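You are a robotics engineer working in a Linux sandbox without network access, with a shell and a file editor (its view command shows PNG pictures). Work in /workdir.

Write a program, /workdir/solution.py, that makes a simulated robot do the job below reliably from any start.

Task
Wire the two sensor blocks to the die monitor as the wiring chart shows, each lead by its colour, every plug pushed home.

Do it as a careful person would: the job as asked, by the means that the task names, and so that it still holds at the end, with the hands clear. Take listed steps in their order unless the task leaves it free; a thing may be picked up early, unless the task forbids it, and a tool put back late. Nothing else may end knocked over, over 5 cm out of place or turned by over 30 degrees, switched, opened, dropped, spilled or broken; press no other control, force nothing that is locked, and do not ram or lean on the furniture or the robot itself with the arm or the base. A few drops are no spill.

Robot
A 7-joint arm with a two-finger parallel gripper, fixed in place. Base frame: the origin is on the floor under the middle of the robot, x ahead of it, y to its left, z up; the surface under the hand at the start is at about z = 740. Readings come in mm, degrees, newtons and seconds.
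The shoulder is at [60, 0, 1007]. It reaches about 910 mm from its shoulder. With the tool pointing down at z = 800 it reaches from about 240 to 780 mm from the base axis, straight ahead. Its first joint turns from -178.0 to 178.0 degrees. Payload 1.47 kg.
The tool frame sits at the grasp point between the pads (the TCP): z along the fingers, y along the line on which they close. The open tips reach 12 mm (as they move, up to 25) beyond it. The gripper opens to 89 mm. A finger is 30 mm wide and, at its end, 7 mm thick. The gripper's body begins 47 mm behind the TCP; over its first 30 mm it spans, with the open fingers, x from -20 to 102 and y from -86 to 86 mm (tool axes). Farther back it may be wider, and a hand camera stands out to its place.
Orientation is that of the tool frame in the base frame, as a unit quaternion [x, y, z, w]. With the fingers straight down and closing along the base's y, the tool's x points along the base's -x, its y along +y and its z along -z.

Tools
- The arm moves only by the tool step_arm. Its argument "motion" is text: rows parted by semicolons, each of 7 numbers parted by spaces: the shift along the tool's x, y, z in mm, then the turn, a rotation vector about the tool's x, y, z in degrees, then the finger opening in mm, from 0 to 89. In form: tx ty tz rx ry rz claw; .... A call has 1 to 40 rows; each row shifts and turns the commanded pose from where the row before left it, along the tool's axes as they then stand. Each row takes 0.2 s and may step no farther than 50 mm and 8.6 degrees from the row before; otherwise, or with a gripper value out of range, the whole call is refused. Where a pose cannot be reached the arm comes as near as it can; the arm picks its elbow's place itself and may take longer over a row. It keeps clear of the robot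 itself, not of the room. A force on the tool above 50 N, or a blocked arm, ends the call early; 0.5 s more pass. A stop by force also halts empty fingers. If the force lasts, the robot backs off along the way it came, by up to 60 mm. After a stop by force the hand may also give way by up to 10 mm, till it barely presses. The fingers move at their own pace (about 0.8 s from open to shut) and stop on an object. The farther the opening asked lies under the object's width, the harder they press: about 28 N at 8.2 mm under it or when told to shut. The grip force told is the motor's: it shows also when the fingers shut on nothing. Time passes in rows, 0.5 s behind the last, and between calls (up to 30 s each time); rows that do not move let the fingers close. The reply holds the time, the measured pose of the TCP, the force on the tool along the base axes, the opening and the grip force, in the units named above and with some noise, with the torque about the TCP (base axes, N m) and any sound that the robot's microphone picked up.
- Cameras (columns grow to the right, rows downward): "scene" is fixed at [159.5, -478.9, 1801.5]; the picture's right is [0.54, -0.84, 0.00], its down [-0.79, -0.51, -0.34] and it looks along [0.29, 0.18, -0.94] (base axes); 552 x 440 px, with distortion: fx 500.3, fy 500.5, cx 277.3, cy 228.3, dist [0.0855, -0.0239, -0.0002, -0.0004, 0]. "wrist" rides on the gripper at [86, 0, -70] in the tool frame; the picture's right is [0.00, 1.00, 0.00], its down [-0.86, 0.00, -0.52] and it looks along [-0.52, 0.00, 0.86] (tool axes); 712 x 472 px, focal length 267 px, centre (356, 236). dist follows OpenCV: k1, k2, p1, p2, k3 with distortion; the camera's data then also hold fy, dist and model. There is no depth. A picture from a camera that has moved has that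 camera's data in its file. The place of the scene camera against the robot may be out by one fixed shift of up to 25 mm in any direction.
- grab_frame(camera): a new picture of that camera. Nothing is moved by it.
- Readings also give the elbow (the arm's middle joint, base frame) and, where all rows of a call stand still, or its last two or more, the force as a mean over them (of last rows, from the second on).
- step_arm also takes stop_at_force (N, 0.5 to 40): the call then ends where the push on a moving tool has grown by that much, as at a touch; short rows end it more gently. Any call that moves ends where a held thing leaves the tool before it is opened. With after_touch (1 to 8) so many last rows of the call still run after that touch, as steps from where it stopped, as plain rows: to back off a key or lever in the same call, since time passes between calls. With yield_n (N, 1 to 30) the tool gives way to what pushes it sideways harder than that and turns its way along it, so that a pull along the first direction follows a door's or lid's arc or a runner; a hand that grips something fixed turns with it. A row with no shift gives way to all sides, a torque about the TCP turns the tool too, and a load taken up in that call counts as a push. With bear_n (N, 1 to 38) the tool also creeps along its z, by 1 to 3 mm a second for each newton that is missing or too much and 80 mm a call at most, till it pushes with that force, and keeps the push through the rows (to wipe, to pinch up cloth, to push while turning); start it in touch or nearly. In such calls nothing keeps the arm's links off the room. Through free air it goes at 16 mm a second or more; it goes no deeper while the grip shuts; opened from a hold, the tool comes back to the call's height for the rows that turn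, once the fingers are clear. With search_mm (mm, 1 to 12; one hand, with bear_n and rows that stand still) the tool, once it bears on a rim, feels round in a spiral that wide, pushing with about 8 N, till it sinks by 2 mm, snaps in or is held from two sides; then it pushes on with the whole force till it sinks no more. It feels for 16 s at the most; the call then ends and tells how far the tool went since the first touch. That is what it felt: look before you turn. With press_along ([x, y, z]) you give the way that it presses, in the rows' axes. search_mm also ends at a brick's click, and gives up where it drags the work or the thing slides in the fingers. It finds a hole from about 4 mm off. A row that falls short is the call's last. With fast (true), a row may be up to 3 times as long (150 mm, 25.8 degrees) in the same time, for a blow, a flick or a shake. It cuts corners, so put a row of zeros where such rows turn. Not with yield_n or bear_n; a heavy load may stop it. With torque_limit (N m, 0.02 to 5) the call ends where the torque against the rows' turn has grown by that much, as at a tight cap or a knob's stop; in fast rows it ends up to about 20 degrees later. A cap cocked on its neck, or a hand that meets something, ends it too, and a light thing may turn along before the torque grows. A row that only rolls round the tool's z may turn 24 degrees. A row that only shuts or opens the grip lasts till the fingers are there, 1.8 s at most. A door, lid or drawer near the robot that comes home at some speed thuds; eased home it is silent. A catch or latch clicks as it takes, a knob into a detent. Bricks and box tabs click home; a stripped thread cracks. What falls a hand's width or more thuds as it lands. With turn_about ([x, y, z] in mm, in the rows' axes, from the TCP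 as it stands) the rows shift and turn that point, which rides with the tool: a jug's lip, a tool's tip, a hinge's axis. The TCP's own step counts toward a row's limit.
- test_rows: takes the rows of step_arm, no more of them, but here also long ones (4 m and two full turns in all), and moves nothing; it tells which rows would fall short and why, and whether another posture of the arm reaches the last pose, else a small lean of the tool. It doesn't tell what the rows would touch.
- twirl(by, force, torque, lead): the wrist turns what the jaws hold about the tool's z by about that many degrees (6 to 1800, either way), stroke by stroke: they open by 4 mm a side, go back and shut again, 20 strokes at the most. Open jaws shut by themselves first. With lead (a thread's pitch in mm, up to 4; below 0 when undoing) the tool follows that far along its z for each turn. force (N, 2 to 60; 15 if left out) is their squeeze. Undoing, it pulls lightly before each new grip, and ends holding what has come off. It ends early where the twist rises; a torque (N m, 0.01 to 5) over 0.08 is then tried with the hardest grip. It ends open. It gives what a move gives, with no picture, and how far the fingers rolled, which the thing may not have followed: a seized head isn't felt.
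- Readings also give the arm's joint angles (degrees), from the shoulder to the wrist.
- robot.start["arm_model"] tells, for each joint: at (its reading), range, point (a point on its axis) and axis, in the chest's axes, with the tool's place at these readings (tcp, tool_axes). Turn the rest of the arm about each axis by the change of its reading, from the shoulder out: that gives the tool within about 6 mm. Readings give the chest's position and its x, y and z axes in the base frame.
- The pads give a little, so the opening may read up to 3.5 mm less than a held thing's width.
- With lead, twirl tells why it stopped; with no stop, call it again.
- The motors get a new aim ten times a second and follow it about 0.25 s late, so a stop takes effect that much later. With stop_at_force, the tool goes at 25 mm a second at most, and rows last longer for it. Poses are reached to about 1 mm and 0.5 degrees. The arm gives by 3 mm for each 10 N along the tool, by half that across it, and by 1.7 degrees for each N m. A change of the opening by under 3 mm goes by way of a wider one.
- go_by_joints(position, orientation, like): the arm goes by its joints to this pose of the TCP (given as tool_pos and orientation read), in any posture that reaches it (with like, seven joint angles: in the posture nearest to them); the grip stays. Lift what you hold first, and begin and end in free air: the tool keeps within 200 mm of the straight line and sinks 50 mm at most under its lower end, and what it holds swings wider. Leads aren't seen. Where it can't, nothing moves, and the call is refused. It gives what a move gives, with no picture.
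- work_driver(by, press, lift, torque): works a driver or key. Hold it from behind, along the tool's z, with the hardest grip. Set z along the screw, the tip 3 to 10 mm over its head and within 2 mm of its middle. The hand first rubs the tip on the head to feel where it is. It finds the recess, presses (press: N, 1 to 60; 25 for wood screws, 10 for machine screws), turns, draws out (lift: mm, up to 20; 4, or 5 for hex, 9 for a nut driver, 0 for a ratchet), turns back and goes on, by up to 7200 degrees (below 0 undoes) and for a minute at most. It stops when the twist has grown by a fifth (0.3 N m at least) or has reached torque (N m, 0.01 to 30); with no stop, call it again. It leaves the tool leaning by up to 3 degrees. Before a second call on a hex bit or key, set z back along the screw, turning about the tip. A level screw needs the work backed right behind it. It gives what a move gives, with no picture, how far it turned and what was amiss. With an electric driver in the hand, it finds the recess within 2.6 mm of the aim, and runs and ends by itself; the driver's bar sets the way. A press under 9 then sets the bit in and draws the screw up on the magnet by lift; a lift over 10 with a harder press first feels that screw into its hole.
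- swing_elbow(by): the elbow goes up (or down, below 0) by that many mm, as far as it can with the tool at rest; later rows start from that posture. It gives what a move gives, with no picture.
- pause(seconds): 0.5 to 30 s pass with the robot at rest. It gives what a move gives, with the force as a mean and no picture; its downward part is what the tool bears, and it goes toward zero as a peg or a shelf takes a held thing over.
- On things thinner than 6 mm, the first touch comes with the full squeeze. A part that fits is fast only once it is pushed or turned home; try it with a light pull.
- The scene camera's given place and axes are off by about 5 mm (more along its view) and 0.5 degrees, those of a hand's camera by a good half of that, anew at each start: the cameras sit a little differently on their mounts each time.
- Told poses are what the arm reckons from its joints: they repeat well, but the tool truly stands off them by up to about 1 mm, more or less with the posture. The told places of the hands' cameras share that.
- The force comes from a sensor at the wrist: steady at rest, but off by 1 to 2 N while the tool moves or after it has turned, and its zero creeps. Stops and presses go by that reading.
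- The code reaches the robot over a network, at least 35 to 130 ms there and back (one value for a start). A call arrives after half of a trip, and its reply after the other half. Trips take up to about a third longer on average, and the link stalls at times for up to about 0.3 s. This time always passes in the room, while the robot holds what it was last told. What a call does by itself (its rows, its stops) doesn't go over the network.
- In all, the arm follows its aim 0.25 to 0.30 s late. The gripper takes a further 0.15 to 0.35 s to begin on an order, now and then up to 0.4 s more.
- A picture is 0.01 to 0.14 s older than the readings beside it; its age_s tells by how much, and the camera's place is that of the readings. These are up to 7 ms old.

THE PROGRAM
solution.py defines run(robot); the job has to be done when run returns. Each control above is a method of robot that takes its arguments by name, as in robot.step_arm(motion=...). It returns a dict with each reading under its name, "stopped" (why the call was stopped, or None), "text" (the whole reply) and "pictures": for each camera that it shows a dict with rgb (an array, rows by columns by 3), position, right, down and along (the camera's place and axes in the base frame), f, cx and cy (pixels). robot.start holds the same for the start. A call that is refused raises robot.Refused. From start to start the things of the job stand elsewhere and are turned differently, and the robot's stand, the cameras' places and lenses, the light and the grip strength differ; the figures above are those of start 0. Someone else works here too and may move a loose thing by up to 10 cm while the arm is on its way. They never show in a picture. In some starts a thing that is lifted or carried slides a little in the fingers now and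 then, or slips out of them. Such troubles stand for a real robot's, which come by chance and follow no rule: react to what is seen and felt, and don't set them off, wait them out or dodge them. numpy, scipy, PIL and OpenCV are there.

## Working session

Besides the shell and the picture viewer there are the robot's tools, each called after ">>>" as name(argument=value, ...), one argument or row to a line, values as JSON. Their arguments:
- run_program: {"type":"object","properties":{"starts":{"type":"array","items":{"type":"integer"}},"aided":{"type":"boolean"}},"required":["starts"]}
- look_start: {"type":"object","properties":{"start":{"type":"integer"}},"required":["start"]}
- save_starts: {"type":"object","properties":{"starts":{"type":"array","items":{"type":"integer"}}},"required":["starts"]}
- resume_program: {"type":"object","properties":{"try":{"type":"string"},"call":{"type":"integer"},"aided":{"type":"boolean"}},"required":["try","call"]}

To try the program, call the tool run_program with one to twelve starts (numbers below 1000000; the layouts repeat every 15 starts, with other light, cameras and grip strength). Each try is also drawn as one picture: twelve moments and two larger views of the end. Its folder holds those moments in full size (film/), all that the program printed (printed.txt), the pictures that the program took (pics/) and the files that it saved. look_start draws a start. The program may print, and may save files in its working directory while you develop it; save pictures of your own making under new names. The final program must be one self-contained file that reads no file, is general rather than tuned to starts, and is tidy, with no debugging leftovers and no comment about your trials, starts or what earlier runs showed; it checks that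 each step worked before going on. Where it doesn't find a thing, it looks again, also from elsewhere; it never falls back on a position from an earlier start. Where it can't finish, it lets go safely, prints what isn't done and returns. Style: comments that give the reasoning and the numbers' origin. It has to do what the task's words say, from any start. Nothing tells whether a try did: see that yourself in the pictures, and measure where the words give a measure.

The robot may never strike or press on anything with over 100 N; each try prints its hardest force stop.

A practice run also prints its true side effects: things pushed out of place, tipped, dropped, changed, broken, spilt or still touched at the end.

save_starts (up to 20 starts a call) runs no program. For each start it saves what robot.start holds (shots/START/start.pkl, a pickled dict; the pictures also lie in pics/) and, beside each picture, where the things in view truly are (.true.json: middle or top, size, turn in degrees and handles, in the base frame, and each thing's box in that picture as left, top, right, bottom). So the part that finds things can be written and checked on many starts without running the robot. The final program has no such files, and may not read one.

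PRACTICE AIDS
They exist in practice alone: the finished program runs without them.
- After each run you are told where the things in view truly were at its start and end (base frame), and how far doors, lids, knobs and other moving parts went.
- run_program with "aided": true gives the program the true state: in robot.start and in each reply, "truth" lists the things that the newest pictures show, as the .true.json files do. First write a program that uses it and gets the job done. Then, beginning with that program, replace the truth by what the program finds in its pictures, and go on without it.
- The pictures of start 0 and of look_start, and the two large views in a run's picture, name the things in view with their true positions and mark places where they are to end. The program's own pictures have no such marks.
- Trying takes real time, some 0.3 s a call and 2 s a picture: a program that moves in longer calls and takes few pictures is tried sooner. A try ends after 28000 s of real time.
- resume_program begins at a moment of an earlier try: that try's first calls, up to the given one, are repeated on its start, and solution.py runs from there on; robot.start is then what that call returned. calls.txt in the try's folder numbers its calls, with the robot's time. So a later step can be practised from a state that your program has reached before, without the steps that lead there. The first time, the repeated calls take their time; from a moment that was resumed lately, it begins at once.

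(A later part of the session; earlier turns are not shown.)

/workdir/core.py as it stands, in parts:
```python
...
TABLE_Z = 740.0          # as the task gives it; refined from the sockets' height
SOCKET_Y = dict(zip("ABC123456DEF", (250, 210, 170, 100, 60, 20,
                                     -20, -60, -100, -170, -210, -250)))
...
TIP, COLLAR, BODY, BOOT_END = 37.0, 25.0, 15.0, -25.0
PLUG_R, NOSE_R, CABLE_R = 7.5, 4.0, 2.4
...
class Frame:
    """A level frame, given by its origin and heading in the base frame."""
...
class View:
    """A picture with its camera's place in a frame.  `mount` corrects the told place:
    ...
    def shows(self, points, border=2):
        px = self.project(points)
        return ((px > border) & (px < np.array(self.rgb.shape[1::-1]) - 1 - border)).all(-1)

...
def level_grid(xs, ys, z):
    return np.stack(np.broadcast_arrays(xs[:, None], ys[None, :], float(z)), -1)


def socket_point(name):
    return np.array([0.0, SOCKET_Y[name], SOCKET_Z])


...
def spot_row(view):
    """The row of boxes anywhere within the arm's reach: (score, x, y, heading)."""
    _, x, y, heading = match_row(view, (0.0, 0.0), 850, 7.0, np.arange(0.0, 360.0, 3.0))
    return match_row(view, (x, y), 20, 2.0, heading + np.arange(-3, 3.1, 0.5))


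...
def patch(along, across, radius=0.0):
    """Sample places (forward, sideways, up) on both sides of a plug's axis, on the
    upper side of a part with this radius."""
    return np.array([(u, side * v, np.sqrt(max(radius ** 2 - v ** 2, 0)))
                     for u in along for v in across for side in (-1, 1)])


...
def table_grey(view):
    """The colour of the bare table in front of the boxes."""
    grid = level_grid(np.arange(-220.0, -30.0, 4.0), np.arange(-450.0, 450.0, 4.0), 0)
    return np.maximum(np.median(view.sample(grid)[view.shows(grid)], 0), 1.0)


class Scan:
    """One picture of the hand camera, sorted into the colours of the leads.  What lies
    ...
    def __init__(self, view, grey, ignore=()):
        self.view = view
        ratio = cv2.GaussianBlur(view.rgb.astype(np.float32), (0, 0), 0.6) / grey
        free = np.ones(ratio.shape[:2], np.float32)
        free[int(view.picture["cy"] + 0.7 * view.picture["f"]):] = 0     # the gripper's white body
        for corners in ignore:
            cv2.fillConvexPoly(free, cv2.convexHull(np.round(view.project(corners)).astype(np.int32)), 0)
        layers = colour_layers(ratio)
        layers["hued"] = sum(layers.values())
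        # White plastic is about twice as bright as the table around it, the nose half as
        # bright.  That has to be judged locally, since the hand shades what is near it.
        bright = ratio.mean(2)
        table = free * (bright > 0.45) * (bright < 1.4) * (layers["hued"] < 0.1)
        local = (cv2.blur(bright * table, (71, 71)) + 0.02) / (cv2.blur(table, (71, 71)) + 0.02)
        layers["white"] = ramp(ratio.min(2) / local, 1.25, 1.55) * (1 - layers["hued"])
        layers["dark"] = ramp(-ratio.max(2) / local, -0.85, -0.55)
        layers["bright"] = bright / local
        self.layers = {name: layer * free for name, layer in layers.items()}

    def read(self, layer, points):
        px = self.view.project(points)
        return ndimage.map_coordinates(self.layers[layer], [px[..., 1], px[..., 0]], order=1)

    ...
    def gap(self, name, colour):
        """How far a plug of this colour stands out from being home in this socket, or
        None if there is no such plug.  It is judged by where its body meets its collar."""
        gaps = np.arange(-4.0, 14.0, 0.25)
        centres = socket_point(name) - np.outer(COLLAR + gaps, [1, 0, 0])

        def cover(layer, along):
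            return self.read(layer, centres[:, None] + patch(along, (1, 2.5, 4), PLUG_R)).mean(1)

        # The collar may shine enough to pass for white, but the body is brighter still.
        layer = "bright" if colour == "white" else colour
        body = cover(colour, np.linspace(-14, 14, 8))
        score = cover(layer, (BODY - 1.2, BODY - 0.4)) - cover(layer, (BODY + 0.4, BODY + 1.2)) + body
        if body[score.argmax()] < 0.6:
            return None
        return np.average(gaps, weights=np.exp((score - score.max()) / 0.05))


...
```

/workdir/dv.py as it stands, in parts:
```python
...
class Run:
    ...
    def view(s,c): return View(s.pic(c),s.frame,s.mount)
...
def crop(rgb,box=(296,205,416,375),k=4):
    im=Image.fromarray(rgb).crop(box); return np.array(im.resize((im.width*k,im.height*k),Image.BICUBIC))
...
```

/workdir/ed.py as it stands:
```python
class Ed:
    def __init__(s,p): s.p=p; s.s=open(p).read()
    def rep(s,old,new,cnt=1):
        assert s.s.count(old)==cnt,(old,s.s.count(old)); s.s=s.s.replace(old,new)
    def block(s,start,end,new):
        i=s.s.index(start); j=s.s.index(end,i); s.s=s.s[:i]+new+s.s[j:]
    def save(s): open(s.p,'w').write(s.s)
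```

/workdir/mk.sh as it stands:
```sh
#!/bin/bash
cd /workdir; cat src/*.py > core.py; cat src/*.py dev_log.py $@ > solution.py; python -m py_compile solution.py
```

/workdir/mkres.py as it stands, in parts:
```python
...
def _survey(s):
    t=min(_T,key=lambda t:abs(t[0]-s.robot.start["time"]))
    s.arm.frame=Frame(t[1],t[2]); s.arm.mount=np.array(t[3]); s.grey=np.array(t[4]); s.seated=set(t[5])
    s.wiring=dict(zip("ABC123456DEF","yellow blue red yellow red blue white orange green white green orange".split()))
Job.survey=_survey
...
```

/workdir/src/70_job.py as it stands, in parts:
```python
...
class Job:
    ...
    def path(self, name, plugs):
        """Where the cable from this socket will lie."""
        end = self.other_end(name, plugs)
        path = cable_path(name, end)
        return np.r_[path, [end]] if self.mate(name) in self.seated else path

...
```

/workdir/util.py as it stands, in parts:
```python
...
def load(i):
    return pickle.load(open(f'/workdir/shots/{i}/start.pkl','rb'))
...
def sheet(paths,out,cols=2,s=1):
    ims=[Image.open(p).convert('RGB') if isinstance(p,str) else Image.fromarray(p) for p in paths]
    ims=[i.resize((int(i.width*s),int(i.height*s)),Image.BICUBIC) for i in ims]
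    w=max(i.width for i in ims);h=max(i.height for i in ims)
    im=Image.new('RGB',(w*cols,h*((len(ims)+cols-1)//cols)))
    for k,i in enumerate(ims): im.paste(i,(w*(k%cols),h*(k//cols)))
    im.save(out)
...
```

View /workdir/v/ends.png

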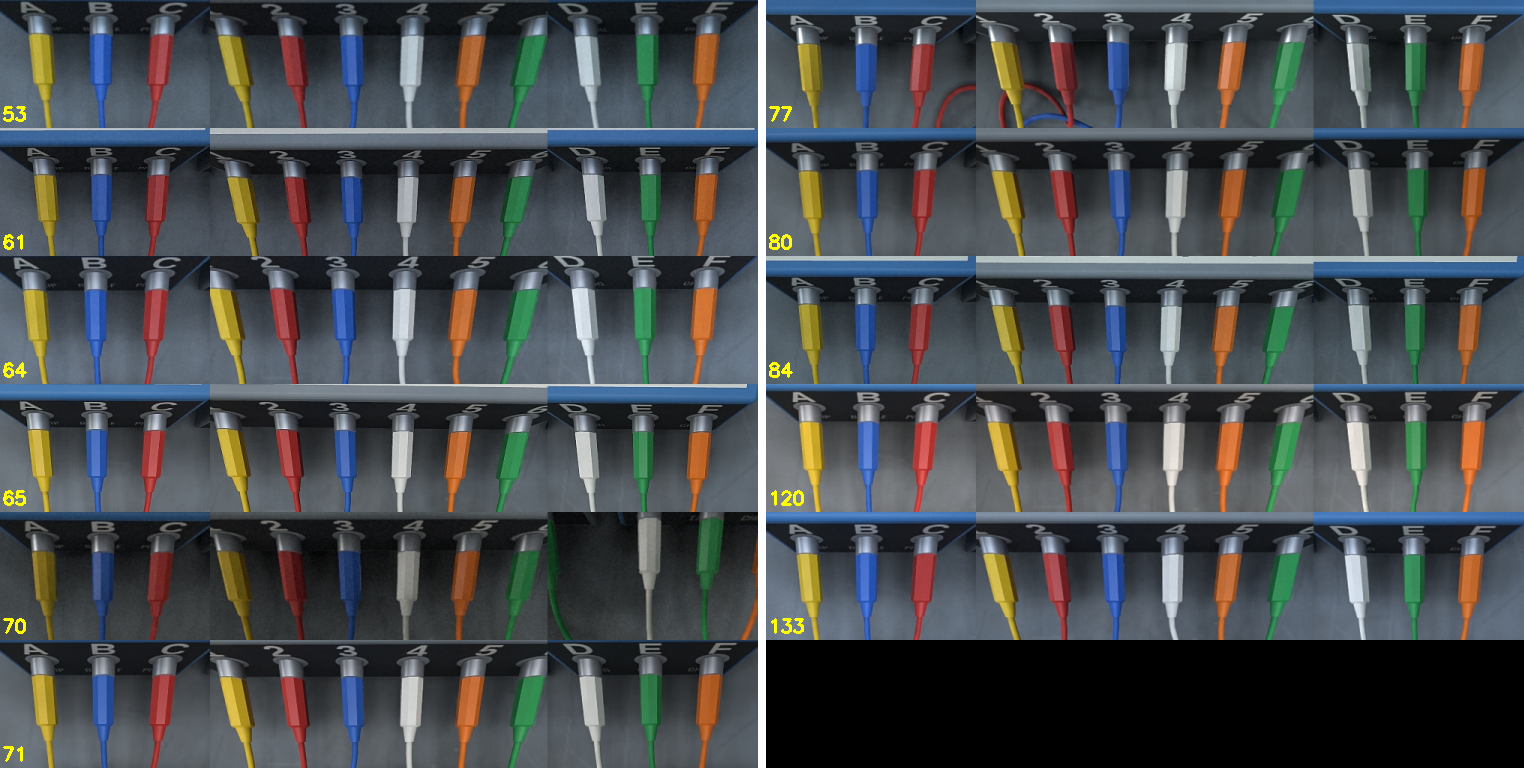

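```bash
cd /workdir && cat t_gap.py; cat util.py | head -40; grep -n gaps runs/021_start70/notes.txt; ls runs/021_start70/pics | tail -12; tail -22 runs/021_start70/notes.txt | cut -c1-150
```

```text
from dv import *
import re
def insp(names):
    for n in names:
        q=Run(n)
        for l in open(q.dir+'/notes.txt').read().split('\n'):
            if ' gaps ' in l:
                c=int(l.split()[0]); c=max(k for k in q.files if k<=c); yield n,q,c,re.findall(r'\((\w) ',l)
R8=[f'008_start{k}' for k in (5,6,7,8,10,11)]
if __name__=='__main__':
    ims=[]
    for n,q,c,ss in insp(R8):
        v=q.view(c)
        for s in ss:
          if s in '4D':
            x,y=v.project(socket_point(s)-[25,0,0]).astype(int); ims.append(label(crop(v.rgb,(x-35,y-55,x+35,y+55),3),n[4:]+s))
    util.sheet(ims,'v/s.png',cols=6)
import numpy as np, cv2, pickle, json
from PIL import Image
def load(i):
    return pickle.load(open(f'/workdir/shots/{i}/start.pkl','rb'))
def camR(p): return np.array([p['right'],p['down'],p['along']],float).T
def rays(p,uv):
    uv=np.asarray(uv,float).reshape(-1,2)
    K=np.array([[p['f'],0,p['cx']],[0,p.get('fy',p['f']),p['cy']],[0,0,1]])
    n=cv2.undistortPoints(uv.reshape(-1,1,2),K,np.array(p.get('dist',[0]*5),float)).reshape(-1,2)
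    d=np.c_[n,np.ones(len(n))]@camR(p).T
    return d/np.linalg.norm(d,axis=1)[:,None]
def onz(p,uv,z):
    d=rays(p,uv); o=np.array(p['position']); return o+d*((z-o[2])/d[:,2])[:,None]
def proj(p,X):
    X=np.asarray(X,float).reshape(-1,3); c=(X-p['position'])@camR(p)
    n=c[:,:2]/c[:,2:]
    if 'dist' in p:
        k1,k2,p1,p2,k3=p['dist']; r2=(n**2).sum(1); x,y=n.T
        s=1+k1*r2+k2*r2**2+k3*r2**3
        n=np.c_[x*s+2*p1*x*y+p2*(r2+2*x*x),y*s+p1*(r2+2*y*y)+2*p2*x*y]
    return n*[p['f'],p.get('fy',p['f'])]+[p['cx'],p['cy']]
def tri(ps,uvs):
    A=np.zeros((3,3));b=np.zeros(3)
    for p,uv in zip(ps,uvs):
        d=rays(p,uv)[0];M=np.eye(3)-np.outer(d,d);A+=M;b+=M@p['position']
    return np.linalg.solve(A,b)
def loadpic(path):
    p=json.load(open(path.replace('.png','.json'))); p['rgb']=np.array(Image.open(path).convert('RGB'))
    for k in ('position','right','down','along'): p[k]=np.array(p[k])
    return p
def zoom(src,box,s,out):
    im=Image.open(src) if isinstance(src,str) else Image.fromarray(src)
    im=im.crop(box); im.resize((im.width*s,im.height*s),Image.BICUBIC).save(out)
def sheet(paths,out,cols=2,s=1):
    ims=[Image.open(p).convert('RGB') if isinstance(p,str) else Image.fromarray(p) for p in paths]
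    ims=[i.resize((int(i.width*s),int(i.height*s)),Image.BICUBIC) for i in ims]
    w=max(i.width for i in ims);h=max(i.height for i in ims)
    im=Image.new('RGB',(w*cols,h*((len(ims)+cols-1)//cols)))
    for k,i in enumerate(ims): im.paste(i,(w*(k%cols),h*(k//cols)))
    im.save(out)
155:269 gaps ((D 1.45) (E 0.51) (F 0.28))
157:273 gaps ((1 0.56) (2 0.44) (3 0.46) (4 0.57) (5 0.35) (6 0.57))
159:277 gaps ((A -0.16) (B 0.02) (C -0.27))
164:291 gaps ((E 0.43) (F 0.16))
166:295 gaps ((D 0.24) (E 0.44) (F 0.31))
168:299 gaps ((1 0.17) (2 0.13) (3 0.19) (4 0.21) (5 0.09) (6 0.25))
170:303 gaps ((A -0.33) (B 0.07) (C -0.28))
317_wrist.json
317_wrist.png
321_wrist.json
321_wrist.png
336_wrist.json
336_wrist.png
340_wrist.json
340_wrist.png
344_wrist.json
344_wrist.png
348_wrist.json
348_wrist.png
252 close (orange [-226.8 -273.7 7.50] -98.5 0.96) (0.00 [-226.8 -273.7 27.0 -98.5 0.00 0.00] 24)
256 width 14.4 short 0.41 27.8
256 hold [0.15 0.00 19.7 -0.21]
259 held 14.4 [0.15 0.00 19.7 -0.21] [1.91 -0.17 20.1 0.19] [1.76 -0.17 0.62]
262 pushed [18.7 -1.00 0.40 -0.25 -0.92 -0.12] [-1.63 -1.06 0.10] snap 14.4
266 joints (2.50 19.6 1.90 103.9 9.60 47.9 -46.7)
269 gaps ((D 1.45) (E 0.51) (F 0.28))
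270 joints (15.1 0.30 9.80 130.0 6.20 38.6 -24.7)
273 gaps ((1 0.56) (2 0.44) (3 0.46) (4 0.57) (5 0.35) (6 0.57))
274 joints (51.3 -4.20 0.80 135.3 -2.70 37.2 9.30)
277 gaps ((A -0.16) (B 0.02) (C -0.27))
278 joints (13.4 28.0 0.90 82.8 -0.40 69.2 -30.6)
283 width 14.8 short 0.73 28.3
284 pushed [0.21 -0.21 -0.20 -0.11 -0.38 0.28] [-1.56 -1.27 0.00] None 14.4
288 joints (1.20 19.5 3.10 104.1 9.30 47.7 -46.6)
291 gaps ((E 0.43) (F 0.16))
292 joints (2.30 12.3 4.20 114.4 9.40 44.2 -45.0)
295 gaps ((D 0.24) (E 0.44) (F 0.31))
296 joints (13.1 0.10 11.8 130.2 6.60 38.6 -24.8)
299 gaps ((1 0.17) (2 0.13) (3 0.19) (4 0.21) (5 0.09) (6 0.25))
300 joints (52.0 -4.40 0.00 135.5 -2.60 37.1 9.10)
303 gaps ((A -0.33) (B 0.07) (C -0.28))
```

>>> save_starts(
  starts=[200,201,202,203,204,205,206,207,208,209,210,211,212,213,214,215,216,217,218,219],
)

```text
shots/200: start.pkl, pics/000_scene.true.json, pics/000_wrist.true.json
shots/201: start.pkl, pics/000_scene.true.json, pics/000_wrist.true.json
shots/202: start.pkl, pics/000_scene.true.json, pics/000_wrist.true.json
shots/203: start.pkl, pics/000_scene.true.json, pics/000_wrist.true.json
shots/204: start.pkl, pics/000_scene.true.json, pics/000_wrist.true.json
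shots/205: start.pkl, pics/000_scene.true.json, pics/000_wrist.true.json
shots/206: start.pkl, pics/000_scene.true.json, pics/000_wrist.true.json
shots/207: start.pkl, pics/000_scene.true.json, pics/000_wrist.true.json
shots/208: start.pkl, pics/000_scene.true.json, pics/000_wrist.true.json
shots/209: start.pkl, pics/000_scene.true.json, pics/000_wrist.true.json
shots/210: start.pkl, pics/000_scene.true.json, pics/000_wrist.true.json
shots/211: start.pkl, pics/000_scene.true.json, pics/000_wrist.true.json
shots/212: start.pkl, pics/000_scene.true.json, pics/000_wrist.true.json
shots/213: start.pkl, pics/000_scene.true.json, pics/000_wrist.true.json
shots/214: start.pkl, pics/000_scene.true.json, pics/000_wrist.true.json
shots/215: start.pkl, pics/000_scene.true.json, pics/000_wrist.true.json
shots/216: start.pkl, pics/000_scene.true.json, pics/000_wrist.true.json
shots/217: start.pkl, pics/000_scene.true.json, pics/000_wrist.true.json
shots/218: start.pkl, pics/000_scene.true.json, pics/000_wrist.true.json
shots/219: start.pkl, pics/000_scene.true.json, pics/000_wrist.true.json
```

>>> save_starts(
  starts=[220,221,222,223,224,225,226,227,228,229,230,231,232,233,234,235,236,237,238,239],
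)

```text
shots/220: start.pkl, pics/000_scene.true.json, pics/000_wrist.true.json
shots/221: start.pkl, pics/000_scene.true.json, pics/000_wrist.true.json
shots/222: start.pkl, pics/000_scene.true.json, pics/000_wrist.true.json
shots/223: start.pkl, pics/000_scene.true.json, pics/000_wrist.true.json
shots/224: start.pkl, pics/000_scene.true.json, pics/000_wrist.true.json
shots/225: start.pkl, pics/000_scene.true.json, pics/000_wrist.true.json
shots/226: start.pkl, pics/000_scene.true.json, pics/000_wrist.true.json
shots/227: start.pkl, pics/000_scene.true.json, pics/000_wrist.true.json
shots/228: start.pkl, pics/000_scene.true.json, pics/000_wrist.true.json
shots/229: start.pkl, pics/000_scene.true.json, pics/000_wrist.true.json
shots/230: start.pkl, pics/000_scene.true.json, pics/000_wrist.true.json
shots/231: start.pkl, pics/000_scene.true.json, pics/000_wrist.true.json
shots/232: start.pkl, pics/000_scene.true.json, pics/000_wrist.true.json
shots/233: start.pkl, pics/000_scene.true.json, pics/000_wrist.true.json
shots/234: start.pkl, pics/000_scene.true.json, pics/000_wrist.true.json
shots/235: start.pkl, pics/000_scene.true.json, pics/000_wrist.true.json
shots/236: start.pkl, pics/000_scene.true.json, pics/000_wrist.true.json
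shots/237: start.pkl, pics/000_scene.true.json, pics/000_wrist.true.json
shots/238: start.pkl, pics/000_scene.true.json, pics/000_wrist.true.json
shots/239: start.pkl, pics/000_scene.true.json, pics/000_wrist.true.json
```

>>> save_starts(
  starts=[240,241,242,243,244,245,246,247,248,249,250,251,252,253,254,255,256,257,258,259],
)

```text
shots/240: start.pkl, pics/000_scene.true.json, pics/000_wrist.true.json
shots/241: start.pkl, pics/000_scene.true.json, pics/000_wrist.true.json
shots/242: start.pkl, pics/000_scene.true.json, pics/000_wrist.true.json
shots/243: start.pkl, pics/000_scene.true.json, pics/000_wrist.true.json
shots/244: start.pkl, pics/000_scene.true.json, pics/000_wrist.true.json
shots/245: start.pkl, pics/000_scene.true.json, pics/000_wrist.true.json
shots/246: start.pkl, pics/000_scene.true.json, pics/000_wrist.true.json
shots/247: start.pkl, pics/000_scene.true.json, pics/000_wrist.true.json
shots/248: start.pkl, pics/000_scene.true.json, pics/000_wrist.true.json
shots/249: start.pkl, pics/000_scene.true.json, pics/000_wrist.true.json
shots/250: start.pkl, pics/000_scene.true.json, pics/000_wrist.true.json
shots/251: start.pkl, pics/000_scene.true.json, pics/000_wrist.true.json
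shots/252: start.pkl, pics/000_scene.true.json, pics/000_wrist.true.json
shots/253: start.pkl, pics/000_scene.true.json, pics/000_wrist.true.json
shots/254: start.pkl, pics/000_scene.true.json, pics/000_wrist.true.json
shots/255: start.pkl, pics/000_scene.true.json, pics/000_wrist.true.json
shots/256: start.pkl, pics/000_scene.true.json, pics/000_wrist.true.json
shots/257: start.pkl, pics/000_scene.true.json, pics/000_wrist.true.json
shots/258: start.pkl, pics/000_scene.true.json, pics/000_wrist.true.json
shots/259: start.pkl, pics/000_scene.true.json, pics/000_wrist.true.json
```

>>> save_starts(
  starts=[260,261,262,263,264,265,266,267,268,269,270,271,272,273,274,275,276,277,278,279],
)

```text
shots/260: start.pkl, pics/000_scene.true.json, pics/000_wrist.true.json
shots/261: start.pkl, pics/000_scene.true.json, pics/000_wrist.true.json
shots/262: start.pkl, pics/000_scene.true.json, pics/000_wrist.true.json
shots/263: start.pkl, pics/000_scene.true.json, pics/000_wrist.true.json
shots/264: start.pkl, pics/000_scene.true.json, pics/000_wrist.true.json
shots/265: start.pkl, pics/000_scene.true.json, pics/000_wrist.true.json
shots/266: start.pkl, pics/000_scene.true.json, pics/000_wrist.true.json
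shots/267: start.pkl, pics/000_scene.true.json, pics/000_wrist.true.json
shots/268: start.pkl, pics/000_scene.true.json, pics/000_wrist.true.json
shots/269: start.pkl, pics/000_scene.true.json, pics/000_wrist.true.json
shots/270: start.pkl, pics/000_scene.true.json, pics/000_wrist.true.json
shots/271: start.pkl, pics/000_scene.true.json, pics/000_wrist.true.json
shots/272: start.pkl, pics/000_scene.true.json, pics/000_wrist.true.json
shots/273: start.pkl, pics/000_scene.true.json, pics/000_wrist.true.json
shots/274: start.pkl, pics/000_scene.true.json, pics/000_wrist.true.json
shots/275: start.pkl, pics/000_scene.true.json, pics/000_wrist.true.json
shots/276: start.pkl, pics/000_scene.true.json, pics/000_wrist.true.json
shots/277: start.pkl, pics/000_scene.true.json, pics/000_wrist.true.json
shots/278: start.pkl, pics/000_scene.true.json, pics/000_wrist.true.json
shots/279: start.pkl, pics/000_scene.true.json, pics/000_wrist.true.json
```

>>> save_starts(
  starts=[280,281,282,283,284,285,286,287,288,289,290,291,292,293,294,295,296,297,298,299],
)

```text
shots/280: start.pkl, pics/000_scene.true.json, pics/000_wrist.true.json
shots/281: start.pkl, pics/000_scene.true.json, pics/000_wrist.true.json
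shots/282: start.pkl, pics/000_scene.true.json, pics/000_wrist.true.json
shots/283: start.pkl, pics/000_scene.true.json, pics/000_wrist.true.json
shots/284: start.pkl, pics/000_scene.true.json, pics/000_wrist.true.json
shots/285: start.pkl, pics/000_scene.true.json, pics/000_wrist.true.json
shots/286: start.pkl, pics/000_scene.true.json, pics/000_wrist.true.json
shots/287: start.pkl, pics/000_scene.true.json, pics/000_wrist.true.json
shots/288: start.pkl, pics/000_scene.true.json, pics/000_wrist.true.json
shots/289: start.pkl, pics/000_scene.true.json, pics/000_wrist.true.json
shots/290: start.pkl, pics/000_scene.true.json, pics/000_wrist.true.json
shots/291: start.pkl, pics/000_scene.true.json, pics/000_wrist.true.json
shots/292: start.pkl, pics/000_scene.true.json, pics/000_wrist.true.json
shots/293: start.pkl, pics/000_scene.true.json, pics/000_wrist.true.json
shots/294: start.pkl, pics/000_scene.true.json, pics/000_wrist.true.json
shots/295: start.pkl, pics/000_scene.true.json, pics/000_wrist.true.json
shots/296: start.pkl, pics/000_scene.true.json, pics/000_wrist.true.json
shots/297: start.pkl, pics/000_scene.true.json, pics/000_wrist.true.json
shots/298: start.pkl, pics/000_scene.true.json, pics/000_wrist.true.json
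shots/299: start.pkl, pics/000_scene.true.json, pics/000_wrist.true.json
```

```bash
cd /workdir && ./mk.sh && cat dv.py | head -50; cat > t_spot2.py <<'E'
import glob,pickle,numpy as np,re,sys,cv2
from core import *
fr={}
for f in glob.glob('runs/0*/log.pkl'):
    n=int(re.search(r'start(\d+)',f).group(1))
    if 'runs/01' not in f and 'runs/02' not in f: continue
    d=pickle.load(open(f,'rb'))
    if 'frame' in d and np.any(d['mount']): fr[n%15]=d['frame']
out=[]
for n in sorted(int(p.split('/')[1]) for p in glob.glob('shots/*')):
    s=pickle.load(open(f'shots/{n}/start.pkl','rb'))
    o,h=fr[n%15]
    err=0;sc=0
    if n>=200:
        b=max(spot_row(View(p,Frame())) for p in s['pictures'].values())
        err=np.hypot(b[1]-o[0],b[2]-o[1]); sc=b[0]
    p=s['pictures']['wrist']; v=View(p,Frame(o,h))
    g=level_grid(np.arange(-220.0, -30.0, 4.0), np.arange(-450.0, 450.0, 4.0), 0)
    grey=table_grey(v) if v.shows(g).sum()>300 else np.zeros(3)
    im=p['rgb'].astype(np.float32).mean(2)
    noise=np.median(np.abs(im-cv2.GaussianBlur(im,(0,0),1.5)))*1.48
    gm=np.hypot(*np.gradient(cv2.GaussianBlur(im,(0,0),0.5))); g2=np.hypot(*np.gradient(cv2.GaussianBlur(im,(0,0),2.0)))
    sharp=np.percentile(gm,99.8)/np.percentile(g2,99.8)
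    out.append((n,sc,err,*grey,noise,sharp,p['f']))
np.save('v/stats.npy',np.array(out))
E
python t_spot2.py; python - <<'E'
import numpy as np
np.set_printoptions(suppress=True,precision=2,linewidth=150)
R=np.load('/workdir/v/stats.npy'); N=R[R[:,0]>=200]
print('worst err',N[np.argsort(-N[:,2])[:4],:3]); print('worst score',N[np.argsort(N[:,1])[:4],:3])
R=R[R[:,3]>0]; b=R[:,3:6].mean(1)
for name,k in (('dark',b),('bright',-b),('warm',R[:,5]/R[:,3]),('cold',-R[:,5]/R[:,3]),('green',-R[:,4]/b),('magenta',R[:,4]/b),('noisy',-R[:,6]/b),('blur',R[:,7]),('f lo',R[:,8]),('f hi',-R[:,8])):
    i=np.argsort(k)[:7]; print(name,[(int(R[j,0]),round(abs(k[j]),3)) for j in i])
E
```

```text
import pickle,glob,sys
from core import *
import util
from PIL import Image
class Run:
    def __init__(s,name):
        s.dir=f'/workdir/runs/{name}'; d=pickle.load(open(s.dir+'/log.pkl','rb'))
        s.log=d['log']; s.frame=Frame(*d['frame']); s.mount=d['mount']; s.grey=d['grey']
        files=[f for f in sorted(glob.glob(s.dir+'/pics/*.png'),key=lambda f:int(f.split('/')[-1].split('_')[0])) if not f.split('/')[-1].startswith('000')]
        calls=[i+1 for i,l in enumerate(s.log) if l[0]=='grab_frame']
        s.files=dict(zip(calls,files))
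    def pic(s,c):
        c=min(k for k in s.files if k>=c); return util.loadpic(s.files[c])
    def view(s,c): return View(s.pic(c),s.frame,s.mount)
    def reply(s,c):
        return next(l[2] for l in s.log[:c][::-1] if 'tool_pos' in l[2])
    def tool(s,c):
        r=s.reply(c); return s.frame.from_base(r['tool_pos']), s.frame.axes.T@Rotation.from_quat(r['orientation']).as_matrix()
    def plugs(s,c):
        out=[]
        for o in s.log[c-1][2].get('truth') or []:
            if o['name'].endswith('plug'):
                h=o['yaw']+90-s.frame.heading; out.append((o['name'].split()[0],s.frame.from_base(o['centre']),wrap(h),o['tilt']))
        return out
def crop(rgb,box=(296,205,416,375),k=4):
    im=Image.fromarray(rgb).crop(box); return np.array(im.resize((im.width*k,im.height*k),Image.BICUBIC))
def label(im,t):
    im=np.ascontiguousarray(im).copy(); cv2.putText(im,str(t),(4,16),0,0.55,(255,255,0),1); return im
if __name__=='__main__':
    r=Run(sys.argv[1]); mode=sys.argv[2]; cs=[int(a) for a in sys.argv[3:]]
    if mode=='c': util.sheet([label(crop(r.pic(c)['rgb'],k=3),c) for c in cs],'v/s.png',cols=min(5,len(cs)))
    else: util.sheet([label(r.pic(c)['rgb'],c) for c in cs],'v/s.png',cols=min(2,len(cs)))
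worst err [[275.     0.66  30.92]
 [234.     0.68  28.37]
 [213.     0.71  28.15]
 [230.     0.71  26.98]]
worst score [[240.     0.54   3.5 ]
 [214.     0.56   3.85]
 [243.     0.62   7.52]
 [216.     0.63  25.33]]
dark [(2, np.float64(57.135)), (236, np.float64(66.875)), (70, np.float64(72.326)), (248, np.float64(74.458)), (229, np.float64(74.478)), (266, np.float64(76.01)), (15, np.float64(77.499))]
bright [(241, np.float64(147.072)), (22, np.float64(145.314)), (21, np.float64(144.753)), (120, np.float64(140.452)), (240, np.float64(139.931)), (227, np.float64(132.757)), (216, np.float64(131.593))]
warm [(14, np.float64(0.943)), (20, np.float64(0.983)), (271, np.float64(1.03)), (235, np.float64(1.039)), (283, np.float64(1.043)), (241, np.float64(1.044)), (278, np.float64(1.051))]
cold [(238, np.float64(1.467)), (18, np.float64(1.444)), (8, np.float64(1.421)), (34, np.float64(1.418)), (290, np.float64(1.363)), (1, np.float64(1.357)), (255, np.float64(1.354))]
green [(216, np.float64(1.036)), (25, np.float64(1.033)), (236, np.float64(1.032)), (23, np.float64(1.031)), (212, np.float64(1.03)), (22, np.float64(1.03)), (283, np.float64(1.03))]
magenta [(243, np.float64(0.989)), (287, np.float64(0.991)), (14, np.float64(0.991)), (238, np.float64(0.992)), (265, np.float64(0.992)), (30, np.float64(0.993)), (271, np.float64(0.993))]
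noisy [(236, np.float64(0.033)), (70, np.float64(0.033)), (211, np.float64(0.028)), (57, np.float64(0.028)), (293, np.float64(0.027)), (249, np.float64(0.027)), (17, np.float64(0.026))]
blur [(90, np.float64(1.669)), (288, np.float64(1.716)), (207, np.float64(1.746)), (222, np.float64(1.767)), (283, np.float64(1.773)), (224, np.float64(1.783)), (289, np.float64(1.808))]
f lo [(0, np.float64(267.0)), (1, np.float64(267.0)), (2, np.float64(267.0)), (3, np.float64(267.0)), (4, np.float64(267.0)), (5, np.float64(267.0)), (6, np.float64(267.0))]
f hi [(0, np.float64(267.0)), (1, np.float64(267.0)), (2, np.float64(267.0)), (3, np.float64(267.0)), (4, np.float64(267.0)), (5, np.float64(267.0)), (6, np.float64(267.0))]
```

```bash
cd /workdir && cat > t_white.py <<'E'
from dv import *
import re,os
W=dict(zip("ABC123456DEF","yellow blue red yellow red blue white orange green white green orange".split()))
rows=[]
for d in sorted(glob.glob('runs/01[3-6]*')+glob.glob('runs/021*')):
    n=os.path.basename(d); q=Run(n)
    if q.grey is None: continue
    L=[l for l in open(d+'/notes.txt') if ' gaps ' in l][-4:]
    for l in L:
        c=int(l.split()[0]); c=max(k for k in q.files if k<=c); v=q.view(c)
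        for s in '4D':
            if abs(v.origin[1]-SOCKET_Y[s])>90: continue
            if len(re.findall(r'\((\w) ',l))<2 or ('E' in l)!=(s=='D'): continue
            sc=Scan(v,q.grey)
            pts=socket_point(s)-[COLLAR,0,0]+patch(np.linspace(-14,14,8),(1,2.5,4),PLUG_R)
            side=socket_point(s)-[COLLAR,0,0]+patch(np.linspace(-14,14,8),(14,17,20),0)
            rows.append((n,c,s,sc.read('white',pts).mean(),np.median(sc.read('bright',pts)),np.median(sc.read('bright',side)),sc.gap(s,'white')))
rows.sort(key=lambda r:r[3])
for r in rows[:10]: print(r[:3],np.round(r[3:6],2),r[6])
print(len(rows),np.percentile([r[4] for r in rows],[0,5,50,95]))
E
python t_white.py; python - <<'E'
from dv import *
q=Run('021_start70')
ims=[]
for c in (268,290,294):
    v=q.view(c); sc=Scan(v,q.grey)
    ims+= [crop(np.clip(v.rgb*1.6,0,255).astype(np.uint8),(230,20,480,220),2), crop((np.dstack([sc.layers['white']]*3)*255).astype(np.uint8),(230,20,480,220),2)]
util.sheet(ims[::2]+ims[1::2],'v/s.png',cols=3)
E
```

```text
('013_start28', 600, 'D') [0.   0.95 0.99] None
('013_start28', 604, '4') [0.   0.94 0.87] None
('016_start118', 310, 'D') [0.35 1.41 0.4 ] None
('015_start37', 241, '4') [0.5  1.47 0.39] None
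('014_start46', 292, 'D') [0.55 1.55 0.4 ] 2.013099408220803
('021_start70', 290, 'D') [0.58 1.56 0.45] None
('016_start118', 318, '4') [0.63 1.59 0.31] 0.7336343215957802
('015_start37', 245, '4') [0.75 1.67 0.38] 0.338321857113276
('014_start43', 379, 'D') [0.83 2.05 0.62] 1.55075590346356
('014_start43', 383, '4') [0.88 2.12 0.44] 0.6414478184688759
120 [0.9360944  1.59173841 2.37082267 2.88651261]
```

View /workdir/v/s.png

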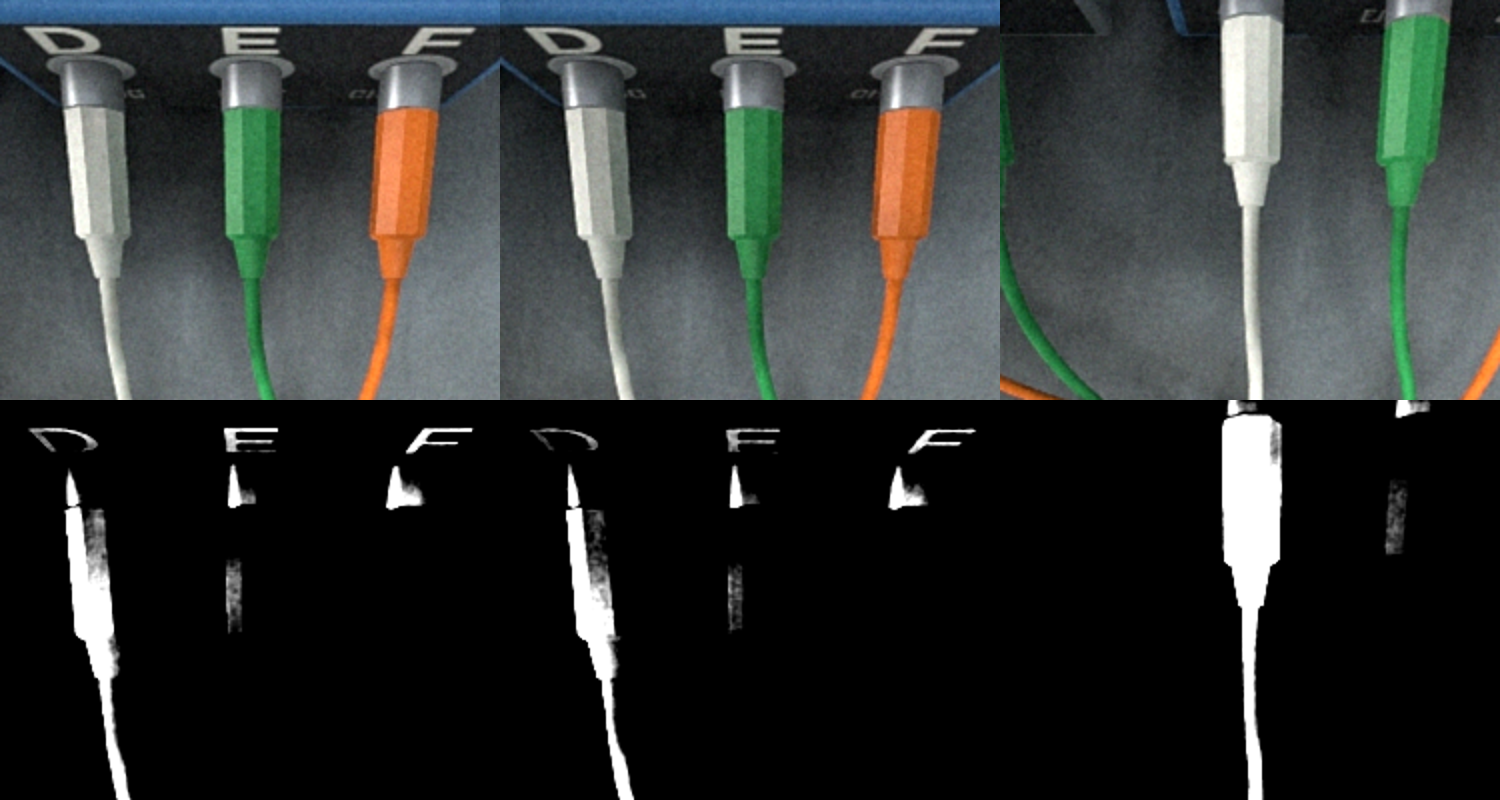

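```bash
cd /workdir && cat > t_white2.py <<'E'
from dv import *
import re,os,pickle
W=dict(zip("ABC123456DEF","yellow blue red yellow red blue white orange green white green orange".split()))
def gap2(self,name,colour,rear=-14.0,ws=1.0,off=0):
    gaps = np.arange(-4.0, 14.0, 0.25)
    centres = socket_point(name) - np.outer(COLLAR + gaps+off, [1, 0, 0])
    layer = "bright" if colour == "white" else colour
    def cover(layer,along, across=(1,2.5,4)):
        return self.read(layer, centres[:, None] + patch(along, across, PLUG_R)).mean(1)
    L=np.linspace(-13,13,8)
    body,beside=cover(layer,L),cover(layer,L,(13,17))
    front=cover(layer,(BODY-1.2,BODY-0.4))-cover(layer,(BODY+0.4,BODY+1.2))
    back=cover(layer,(rear+1,rear+2),(5.5,6.3))-cover(layer,(rear-1,rear-2),(5.5,6.3))
    est=lambda s:np.average(gaps, weights=np.exp((s - s.max()) / 0.05))
    s=front+ws*back; k=s.argmax()
    return est(front[:]-9*(np.abs(gaps+off)>3)),est(back),est(s),front[k],back[k],body[k],beside[k],cover('hued',L)[k]
if not os.path.exists('v/scans.txt'): pass
rows=[]
for d in sorted(glob.glob('runs/01[3-6]*')+glob.glob('runs/021*')):
    n=os.path.basename(d); q=Run(n)
    if q.grey is None or n in('013_start28',): continue
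    for l in [l for l in open(d+'/notes.txt') if ' gaps ' in l][-4:]:
        c=int(l.split()[0]); c=max(k for k in q.files if k<=c); v=q.view(c)
        names=re.findall(r'\((\w) ',l)
        if len(names)<2 or 'A' in names: continue
        s='4' if '3' in names else 'D'; o='3' if s=='4' else 'E'; o2='5' if s=='4' else 'F'
        sc=Scan(v,q.grey)
        ref=sc.gap(o2,W[o2]); old=sc.gap(s,'white')
        if ref is None: continue
        rows.append((ref,np.nan if old is None else old,*gap2(sc,s,'white'),*gap2(sc,o2,W[o2])))
R=np.array(rows); np.save('v/w.npy',R)
np.set_printoptions(suppress=True,precision=2,linewidth=170)
P=lambda x:np.nanpercentile(x,[0,5,50,95,100])
print(len(R))
for name,k in (('old',1),('front',2),('back',3),('both',4),('col front',10),('col back',11),('col both',12)): print(name,P(R[:,k]-R[:,0]))
for name,k in (('front',5),('back',6),('body',7),('beside',8),('hued',9),('cfront',13),('cback',14),('cbody',15),('cbeside',16)): print(name,P(R[:,k]))
print('diff',P(R[:,7]-R[:,8]))
E
python t_white2.py
```

```text
119
old [-0.25  0.06  0.29  0.71  1.  ]
front [-1.    0.07  0.28  0.71  1.04]
back [-0.11  0.28  0.61  1.21  8.22]
both [-0.24  0.15  0.36  0.84  2.54]
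col front [-0.   -0.   -0.    0.    0.01]
col back [0.22 0.28 0.64 5.25 9.99]
col both [-0.02 -0.01  0.03  0.11  0.21]
front [0.23 0.34 0.65 0.88 1.  ]
back [-0.03  0.32  0.9   1.33  1.72]
body [1.48 1.86 2.38 2.88 3.18]
beside [0.36 0.45 0.81 0.95 1.  ]
hued [0. 0. 0. 0. 0.]
cfront [0.89 0.91 0.94 0.97 0.98]
cback [0.01 0.21 0.5  0.69 0.83]
cbody [0.98 1.   1.   1.   1.  ]
cbeside [0. 0. 0. 0. 0.]
diff [1.06 1.3  1.58 1.99 2.44]
```

```bash
cd /workdir && python - <<'E'
from ed import Ed
e=Ed('src/50_plugs.py')
e.block('        def cover(layer, along):','        if body[score.argmax()] < 0.6:','''        layer = "pale" if colour == "white" else colour     # the hand's shade may turn white to grey

        def cover(along, across=(1, 2.5, 4)):
            return self.read(layer, centres[:, None] + patch(along, across, PLUG_R)).mean(1)

        # The body has to stand out from what lies beside its narrow boot.
        body = np.minimum(cover(np.linspace(-13, 13, 8)) - cover((-19, -21, -23), (6.5, 7.5)), 1.0)
        score = cover((BODY - 1.2, BODY - 0.4)) - cover((BODY + 0.4, BODY + 1.2)) + body
''')
e.rep('''[1, 0, 0])

        layer = "pale"''','''[1, 0, 0])
        layer = "pale"''')
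e.rep('if body[score.argmax()] < 0.6:','if body[score.argmax()] < 0.55:')
e.rep('layers["bright"] = bright / local','layers["pale"] = bright / local * (1 - layers["hued"])')
e.save()
E
./mk.sh; sed -n '/def gap/,/^$/p;' src/50_plugs.py | head -30; cat > t_white3.py <<'E'
from dv import *
import core,re,os,pickle
W=dict(zip("ABC123456DEF","yellow blue red yellow red blue white orange green white green orange".split()))
sp=core.socket_point
rows=[]; emp=[]
for d in sorted(glob.glob('runs/01[3-6]*')+glob.glob('runs/021*')):
    n=os.path.basename(d); q=Run(n)
    if q.grey is None: continue
    for l in [l for l in open(d+'/notes.txt') if ' gaps ' in l]:
        c=int(l.split()[0]); c=max(k for k in q.files if k<=c); v=q.view(c)
        names=re.findall(r'\((\w) ',l)
        sc=Scan(v,q.grey); y=v.origin[1]
        for s in SOCKET_Y:
            if abs(SOCKET_Y[s]-y)>110 or not v.shows(sp(s)-[8,0,-7]): continue
            g=[]
            for off in (0,3,6,9):
                core.socket_point=lambda nm:sp(nm)+[off,0,0]
                x=sc.gap(s,W[s]); g.append(np.nan if x is None else x-off)
            core.socket_point=sp
            rows.append((n,c,s,s in names,*g))
pickle.dump(rows,open('v/w3.pkl','wb'))
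np.set_printoptions(suppress=True,precision=2,linewidth=170)
for white in (0,1):
    R=np.array([r[4:] for r in rows if (W[r[2]]=='white')==white and r[3]])
    print(white,len(R),np.isnan(R).sum(0)); print(np.nanpercentile(R,[0,5,50,95,100],axis=0).T)
print([r[:3]+(round(r[4],2),) for r in rows if not r[3] and not np.isnan(r[4]) and W[r[2]]=='white'])
print('unseen',[r[:3] for r in rows if np.isnan(r[4])])
print('big',[r[:3]+(round(r[4],2),) for r in rows if abs(r[4])>1.3])
E
python t_white3.py
```

```text
    def gap(self, name, colour):
        """How far a plug of this colour stands out from being home in this socket, or
        None if there is no such plug.  It is judged by where its body meets its collar."""
        gaps = np.arange(-4.0, 14.0, 0.25)
        centres = socket_point(name) - np.outer(COLLAR + gaps, [1, 0, 0])
        layer = "pale" if colour == "white" else colour     # the hand's shade may turn white to grey

0 782 [5 5 5 5]
[[-1.73 -0.58  0.08  0.76  2.16]
 [-1.73 -0.58  0.08  0.76  2.16]
 [-1.73 -0.58  0.08  0.76  2.16]
 [-1.73 -0.58  0.08  0.76  2.16]]
1 144 [0 0 0 0]
[[-0.36 -0.19  0.28  1.31  1.94]
 [-0.36 -0.2   0.26  1.11  1.92]
 [-1.17 -0.23  0.24  1.05  1.92]
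 [-1.17 -0.23  0.24  1.    1.83]]
[('014_start45', 249, 'D', np.float64(0.57)), ('014_start45', 266, 'D', np.float64(0.84)), ('015_start37', 241, '4', np.float64(0.58)), ('015_start73', 136, '4', np.float64(0.26)), ('015_start73', 163, '4', np.float64(0.46)), ('015_start73', 191, '4', np.float64(0.55)), ('015_start73', 225, '4', np.float64(0.33)), ('015_start73', 402, '4', np.float64(0.56)), ('016_start118', 310, 'D', np.float64(0.42)), ('016_start50', 233, 'D', np.float64(0.28)), ('016_start50', 250, 'D', np.float64(0.15)), ('016_start50', 267, 'D', np.float64(-0.4)), ('016_start50', 307, 'D', np.float64(-0.26)), ('016_start50', 346, 'D', np.float64(0.22)), ('016_start50', 381, 'D', np.float64(-0.07)), ('021_start70', 290, 'D', np.float64(0.29))]
unseen [('013_start27', 297, '6'), ('013_start28', 307, 'D'), ('013_start28', 320, 'D'), ('013_start28', 333, 'D'), ('013_start28', 346, 'D'), ('013_start28', 359, 'D'), ('013_start28', 372, 'D'), ('013_start28', 385, 'D'), ('013_start28', 398, 'D'), ('013_start28', 411, 'D'), ('013_start28', 418, 'D'), ('013_start28', 422, '4'), ('013_start28', 426, '4'), ('013_start28', 430, '4'), ('013_start28', 453, '4'), ('013_start28', 466, '4'), ('013_start28', 479, '4'), ('013_start28', 492, '4'), ('013_start28', 505, '4'), ('013_start28', 518, '4'), ('013_start28', 531, '4'), ('013_start28', 544, '4'), ('013_start28', 557, '4'), ('013_start28', 564, 'D'), ('013_start28', 568, '4'), ('013_start28', 576, 'D'), ('013_start28', 580, '4'), ('013_start28', 588, 'D'), ('013_start28', 592, '4'), ('013_start28', 600, 'D'), ('013_start28', 604, '4'), ('014_start38', 237, '6'), ('014_start42', 241, '6'), ('014_start43', 172, 'D'), ('014_start43', 172, 'E'), ('014_start43', 172, 'F'), ('014_start43', 180, 'A'), ('014_start43', 180, 'B'), ('014_start43',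 180, 'C'), ('014_start43', 217, 'A'), ('014_start43', 217, 'B'), ('014_start45', 249, 'E'), ('014_start45', 249, 'F'), ('014_start45', 266, 'E'), ('014_start45', 266, 'F'), ('014_start46', 274, '1'), ('014_start46', 296, '1'), ('015_start54', 259, '6'), ('015_start58', 197, 'A'), ('015_start58', 197, 'B'), ('015_start73', 136, '2'), ('015_start73', 136, '3'), ('015_start73', 163, 'C'), ('015_start73', 163, '2'), ('015_start73', 163, '3'), ('015_start73', 191, 'C'), ('015_start73', 191, '2'), ('015_start73', 191, '3'), ('015_start73', 225, '3'), ('015_start73', 402, '3'), ('016_start50', 233, 'E'), ('016_start50', 250, 'E'), ('016_start50', 267, 'E'), ('016_start50', 307, 'E'), ('016_start50', 346, '6'), ('016_start50', 346, 'E'), ('016_start50', 381, 'E'), ('016_start50', 396, 'E'), ('016_start50', 408, 'E'), ('016_start50', 420, 'E'), ('016_start50', 432, 'E'), ('016_start50', 444, 'E'), ('016_start88', 192, 'D'), ('016_start88', 192, 'E'), ('016_start88', 192, 'F'), ('016_start88', 200, 'A'), ('016_start88', 200, 'B'), ('021_start61', 123, 'B'), ('021_start61', 123, 'C'), ('021_start61', 123, '1')]
big [('013_start31', 346, '1', np.float64(2.16)), ('013_start31', 350, 'C', np.float64(1.76)), ('014_start43', 335, 'D', np.float64(1.43)), ('014_start43', 335, 'E', np.float64(1.81)), ('014_start43', 357, 'D', np.float64(1.62)), ('014_start43', 357, 'E', np.float64(1.77)), ('014_start43', 357, 'F', np.float64(1.33)), ('014_start43', 379, '6', np.float64(1.7)), ('014_start43', 379, 'D', np.float64(1.51)), ('014_start43', 379, 'E', np.float64(1.71)), ('014_start43', 379, 'F', np.float64(1.32)), ('014_start46', 238, 'D', np.float64(1.53)), ('014_start46', 238, 'E', np.float64(1.77)), ('014_start46', 238, 'F', np.float64(1.63)), ('014_start46', 246, 'A', np.float64(-1.41)), ('014_start46',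 246, 'B', np.float64(-1.38)), ('014_start46', 246, 'C', np.float64(-1.52)), ('014_start46', 270, 'D', np.float64(1.52)), ('014_start46', 270, 'E', np.float64(1.74)), ('014_start46', 270, 'F', np.float64(1.98)), ('014_start46', 278, 'A', np.float64(-1.64)), ('014_start46', 278, 'B', np.float64(-1.63)), ('014_start46', 278, 'C', np.float64(-1.62)), ('014_start46', 278, '1', np.float64(-1.42)), ('014_start46', 292, 'D', np.float64(1.94)), ('014_start46', 292, 'E', np.float64(1.87)), ('014_start46', 292, 'F', np.float64(2.04)), ('014_start46', 300, 'A', np.float64(-1.59)), ('014_start46', 300, 'B', np.float64(-1.41)), ('014_start46', 300, 'C', np.float64(-1.52)), ('016_start63', 262, 'B', np.float64(1.39)), ('016_start88', 327, 'D', np.float64(1.34)), ('016_start88', 327, 'E', np.float64(2.07)), ('016_start88', 327, 'F', np.float64(1.67)), ('016_start88', 335, 'A', np.float64(-1.59)), ('016_start88', 369, 'D', np.float64(1.7)), ('016_start88', 369, 'E', np.float64(1.79)), ('016_start88', 369, 'F', np.float64(1.58)), ('016_start88', 377, 'A', np.float64(-1.73))]
```

```bash
cd /workdir && python - <<'E'
from ed import Ed
e=Ed('src/50_plugs.py')
e.rep('''        def cover(along, across=(1, 2.5, 4)):
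            return self.read(layer, centres[:, None] + patch(along, across, PLUG_R)).mean(1)
''','''        def cover(along, across=(1, 2.5, 4), radius=PLUG_R):
            return self.read(layer, centres[:, None] + patch(along, across, radius)).mean(1)
''')
e.rep('cover((-19, -21, -23), (6.5, 7.5)), 1.0)','cover((-19, -21, -23), (6.5,), 0), 1.0)')
e.save()
E
./mk.sh; python t_white3.py | cut -c1-1800 | sed 's/np.float64//g' | grep -v '^big' | sed "s/('013_start28', [0-9]*, '.'), //g"
```

```text
0 782 [1 1 1 1]
[[-1.74 -0.58  0.08  0.76  2.17]
 [-1.74 -0.58  0.08  0.76  2.17]
 [-1.74 -0.58  0.08  0.76  2.17]
 [-1.74 -0.58  0.08  0.76  2.17]]
1 144 [0 0 0 0]
[[-0.36 -0.19  0.28  1.39  1.84]
 [-0.36 -0.2   0.27  1.11  1.84]
 [-0.36 -0.2   0.26  1.11  1.84]
 [-0.36 -0.2   0.25  1.11  1.82]]
[('014_start45', 249, 'D', (0.57)), ('014_start45', 266, 'D', (0.84)), ('015_start37', 241, '4', (0.55)), ('015_start73', 136, '4', (0.26)), ('015_start73', 163, '4', (0.46)), ('015_start73', 191, '4', (0.55)), ('015_start73', 225, '4', (0.33)), ('015_start73', 402, '4', (0.56)), ('016_start118', 310, 'D', (0.43)), ('016_start50', 233, 'D', (0.28)), ('016_start50', 250, 'D', (0.15)), ('016_start50', 267, 'D', (-0.4)), ('016_start50', 307, 'D', (-0.26)), ('016_start50', 346, 'D', (0.22)), ('016_start50', 381, 'D', (-0.07)), ('021_start70', 290, 'D', (0.44))]
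unseen [('014_start43', 172, 'D'), ('014_start43', 172, 'E'), ('014_start43', 172, 'F'), ('014_start43', 180, 'A'), ('014_start43', 180, 'B'), ('014_start43', 180, 'C'), ('014_start43', 217, 'A'), ('014_start43', 217, 'B'), ('014_start43', 217, '1'), ('014_start45', 249, 'E'), ('014_start45', 249, 'F'), ('014_start45', 266, 'E'), ('014_start45', 266, 'F'), ('014_start46', 274, '1'), ('015_start58', 197, 'A'), ('015_start58', 197, 'B'), ('015_start73', 136, '2'), ('015_start73', 136, '3'), ('015_start73', 163, 'C'), ('015_start73', 163, '2'), ('015_start73', 163, '3'), ('015_start73', 191, 'C'), ('015_start73', 191, '2'), ('015_start73', 191, '3'), ('015_start73', 225, '3'), ('015_start73', 402, '3'), ('016_start50', 233, 'E'), ('016_start50', 250, 'E'), ('016_start50', 267, 'E'), ('016_start50', 307, 'E'), ('016_start50', 346, 'E'), ('016_start50', 381, 'E'), ('016_start50', 396, 'E'), ('016_start50', 408, 'E'), ('016_start50', 420, 'E'), ('016_start50', 432, 'E'), ('016_star
```

```bash
cd /workdir && sed -i 's/if body\[score.argmax()\] < 0.55:/if body[score.argmax()] < 0.5:/' src/50_plugs.py && ./mk.sh && tail -18 src/50_plugs.py && rm -rf src_bak3 && cp -r src src_bak3
```

```text
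    def gap(self, name, colour):
        """How far a plug of this colour stands out from being home in this socket, or
        None if there is no such plug.  It is judged by where its body meets its collar."""
        gaps = np.arange(-4.0, 14.0, 0.25)
        centres = socket_point(name) - np.outer(COLLAR + gaps, [1, 0, 0])
        layer = "pale" if colour == "white" else colour     # the hand's shade may turn white to grey

        def cover(along, across=(1, 2.5, 4), radius=PLUG_R):
            return self.read(layer, centres[:, None] + patch(along, across, radius)).mean(1)

        # The body has to stand out from what lies beside its narrow boot.
        body = np.minimum(cover(np.linspace(-13, 13, 8)) - cover((-19, -21, -23), (6.5,), 0), 1.0)
        score = cover((BODY - 1.2, BODY - 0.4)) - cover((BODY + 0.4, BODY + 1.2)) + body
        if body[score.argmax()] < 0.5:
            return None
        return np.average(gaps, weights=np.exp((score - score.max()) / 0.05))
```

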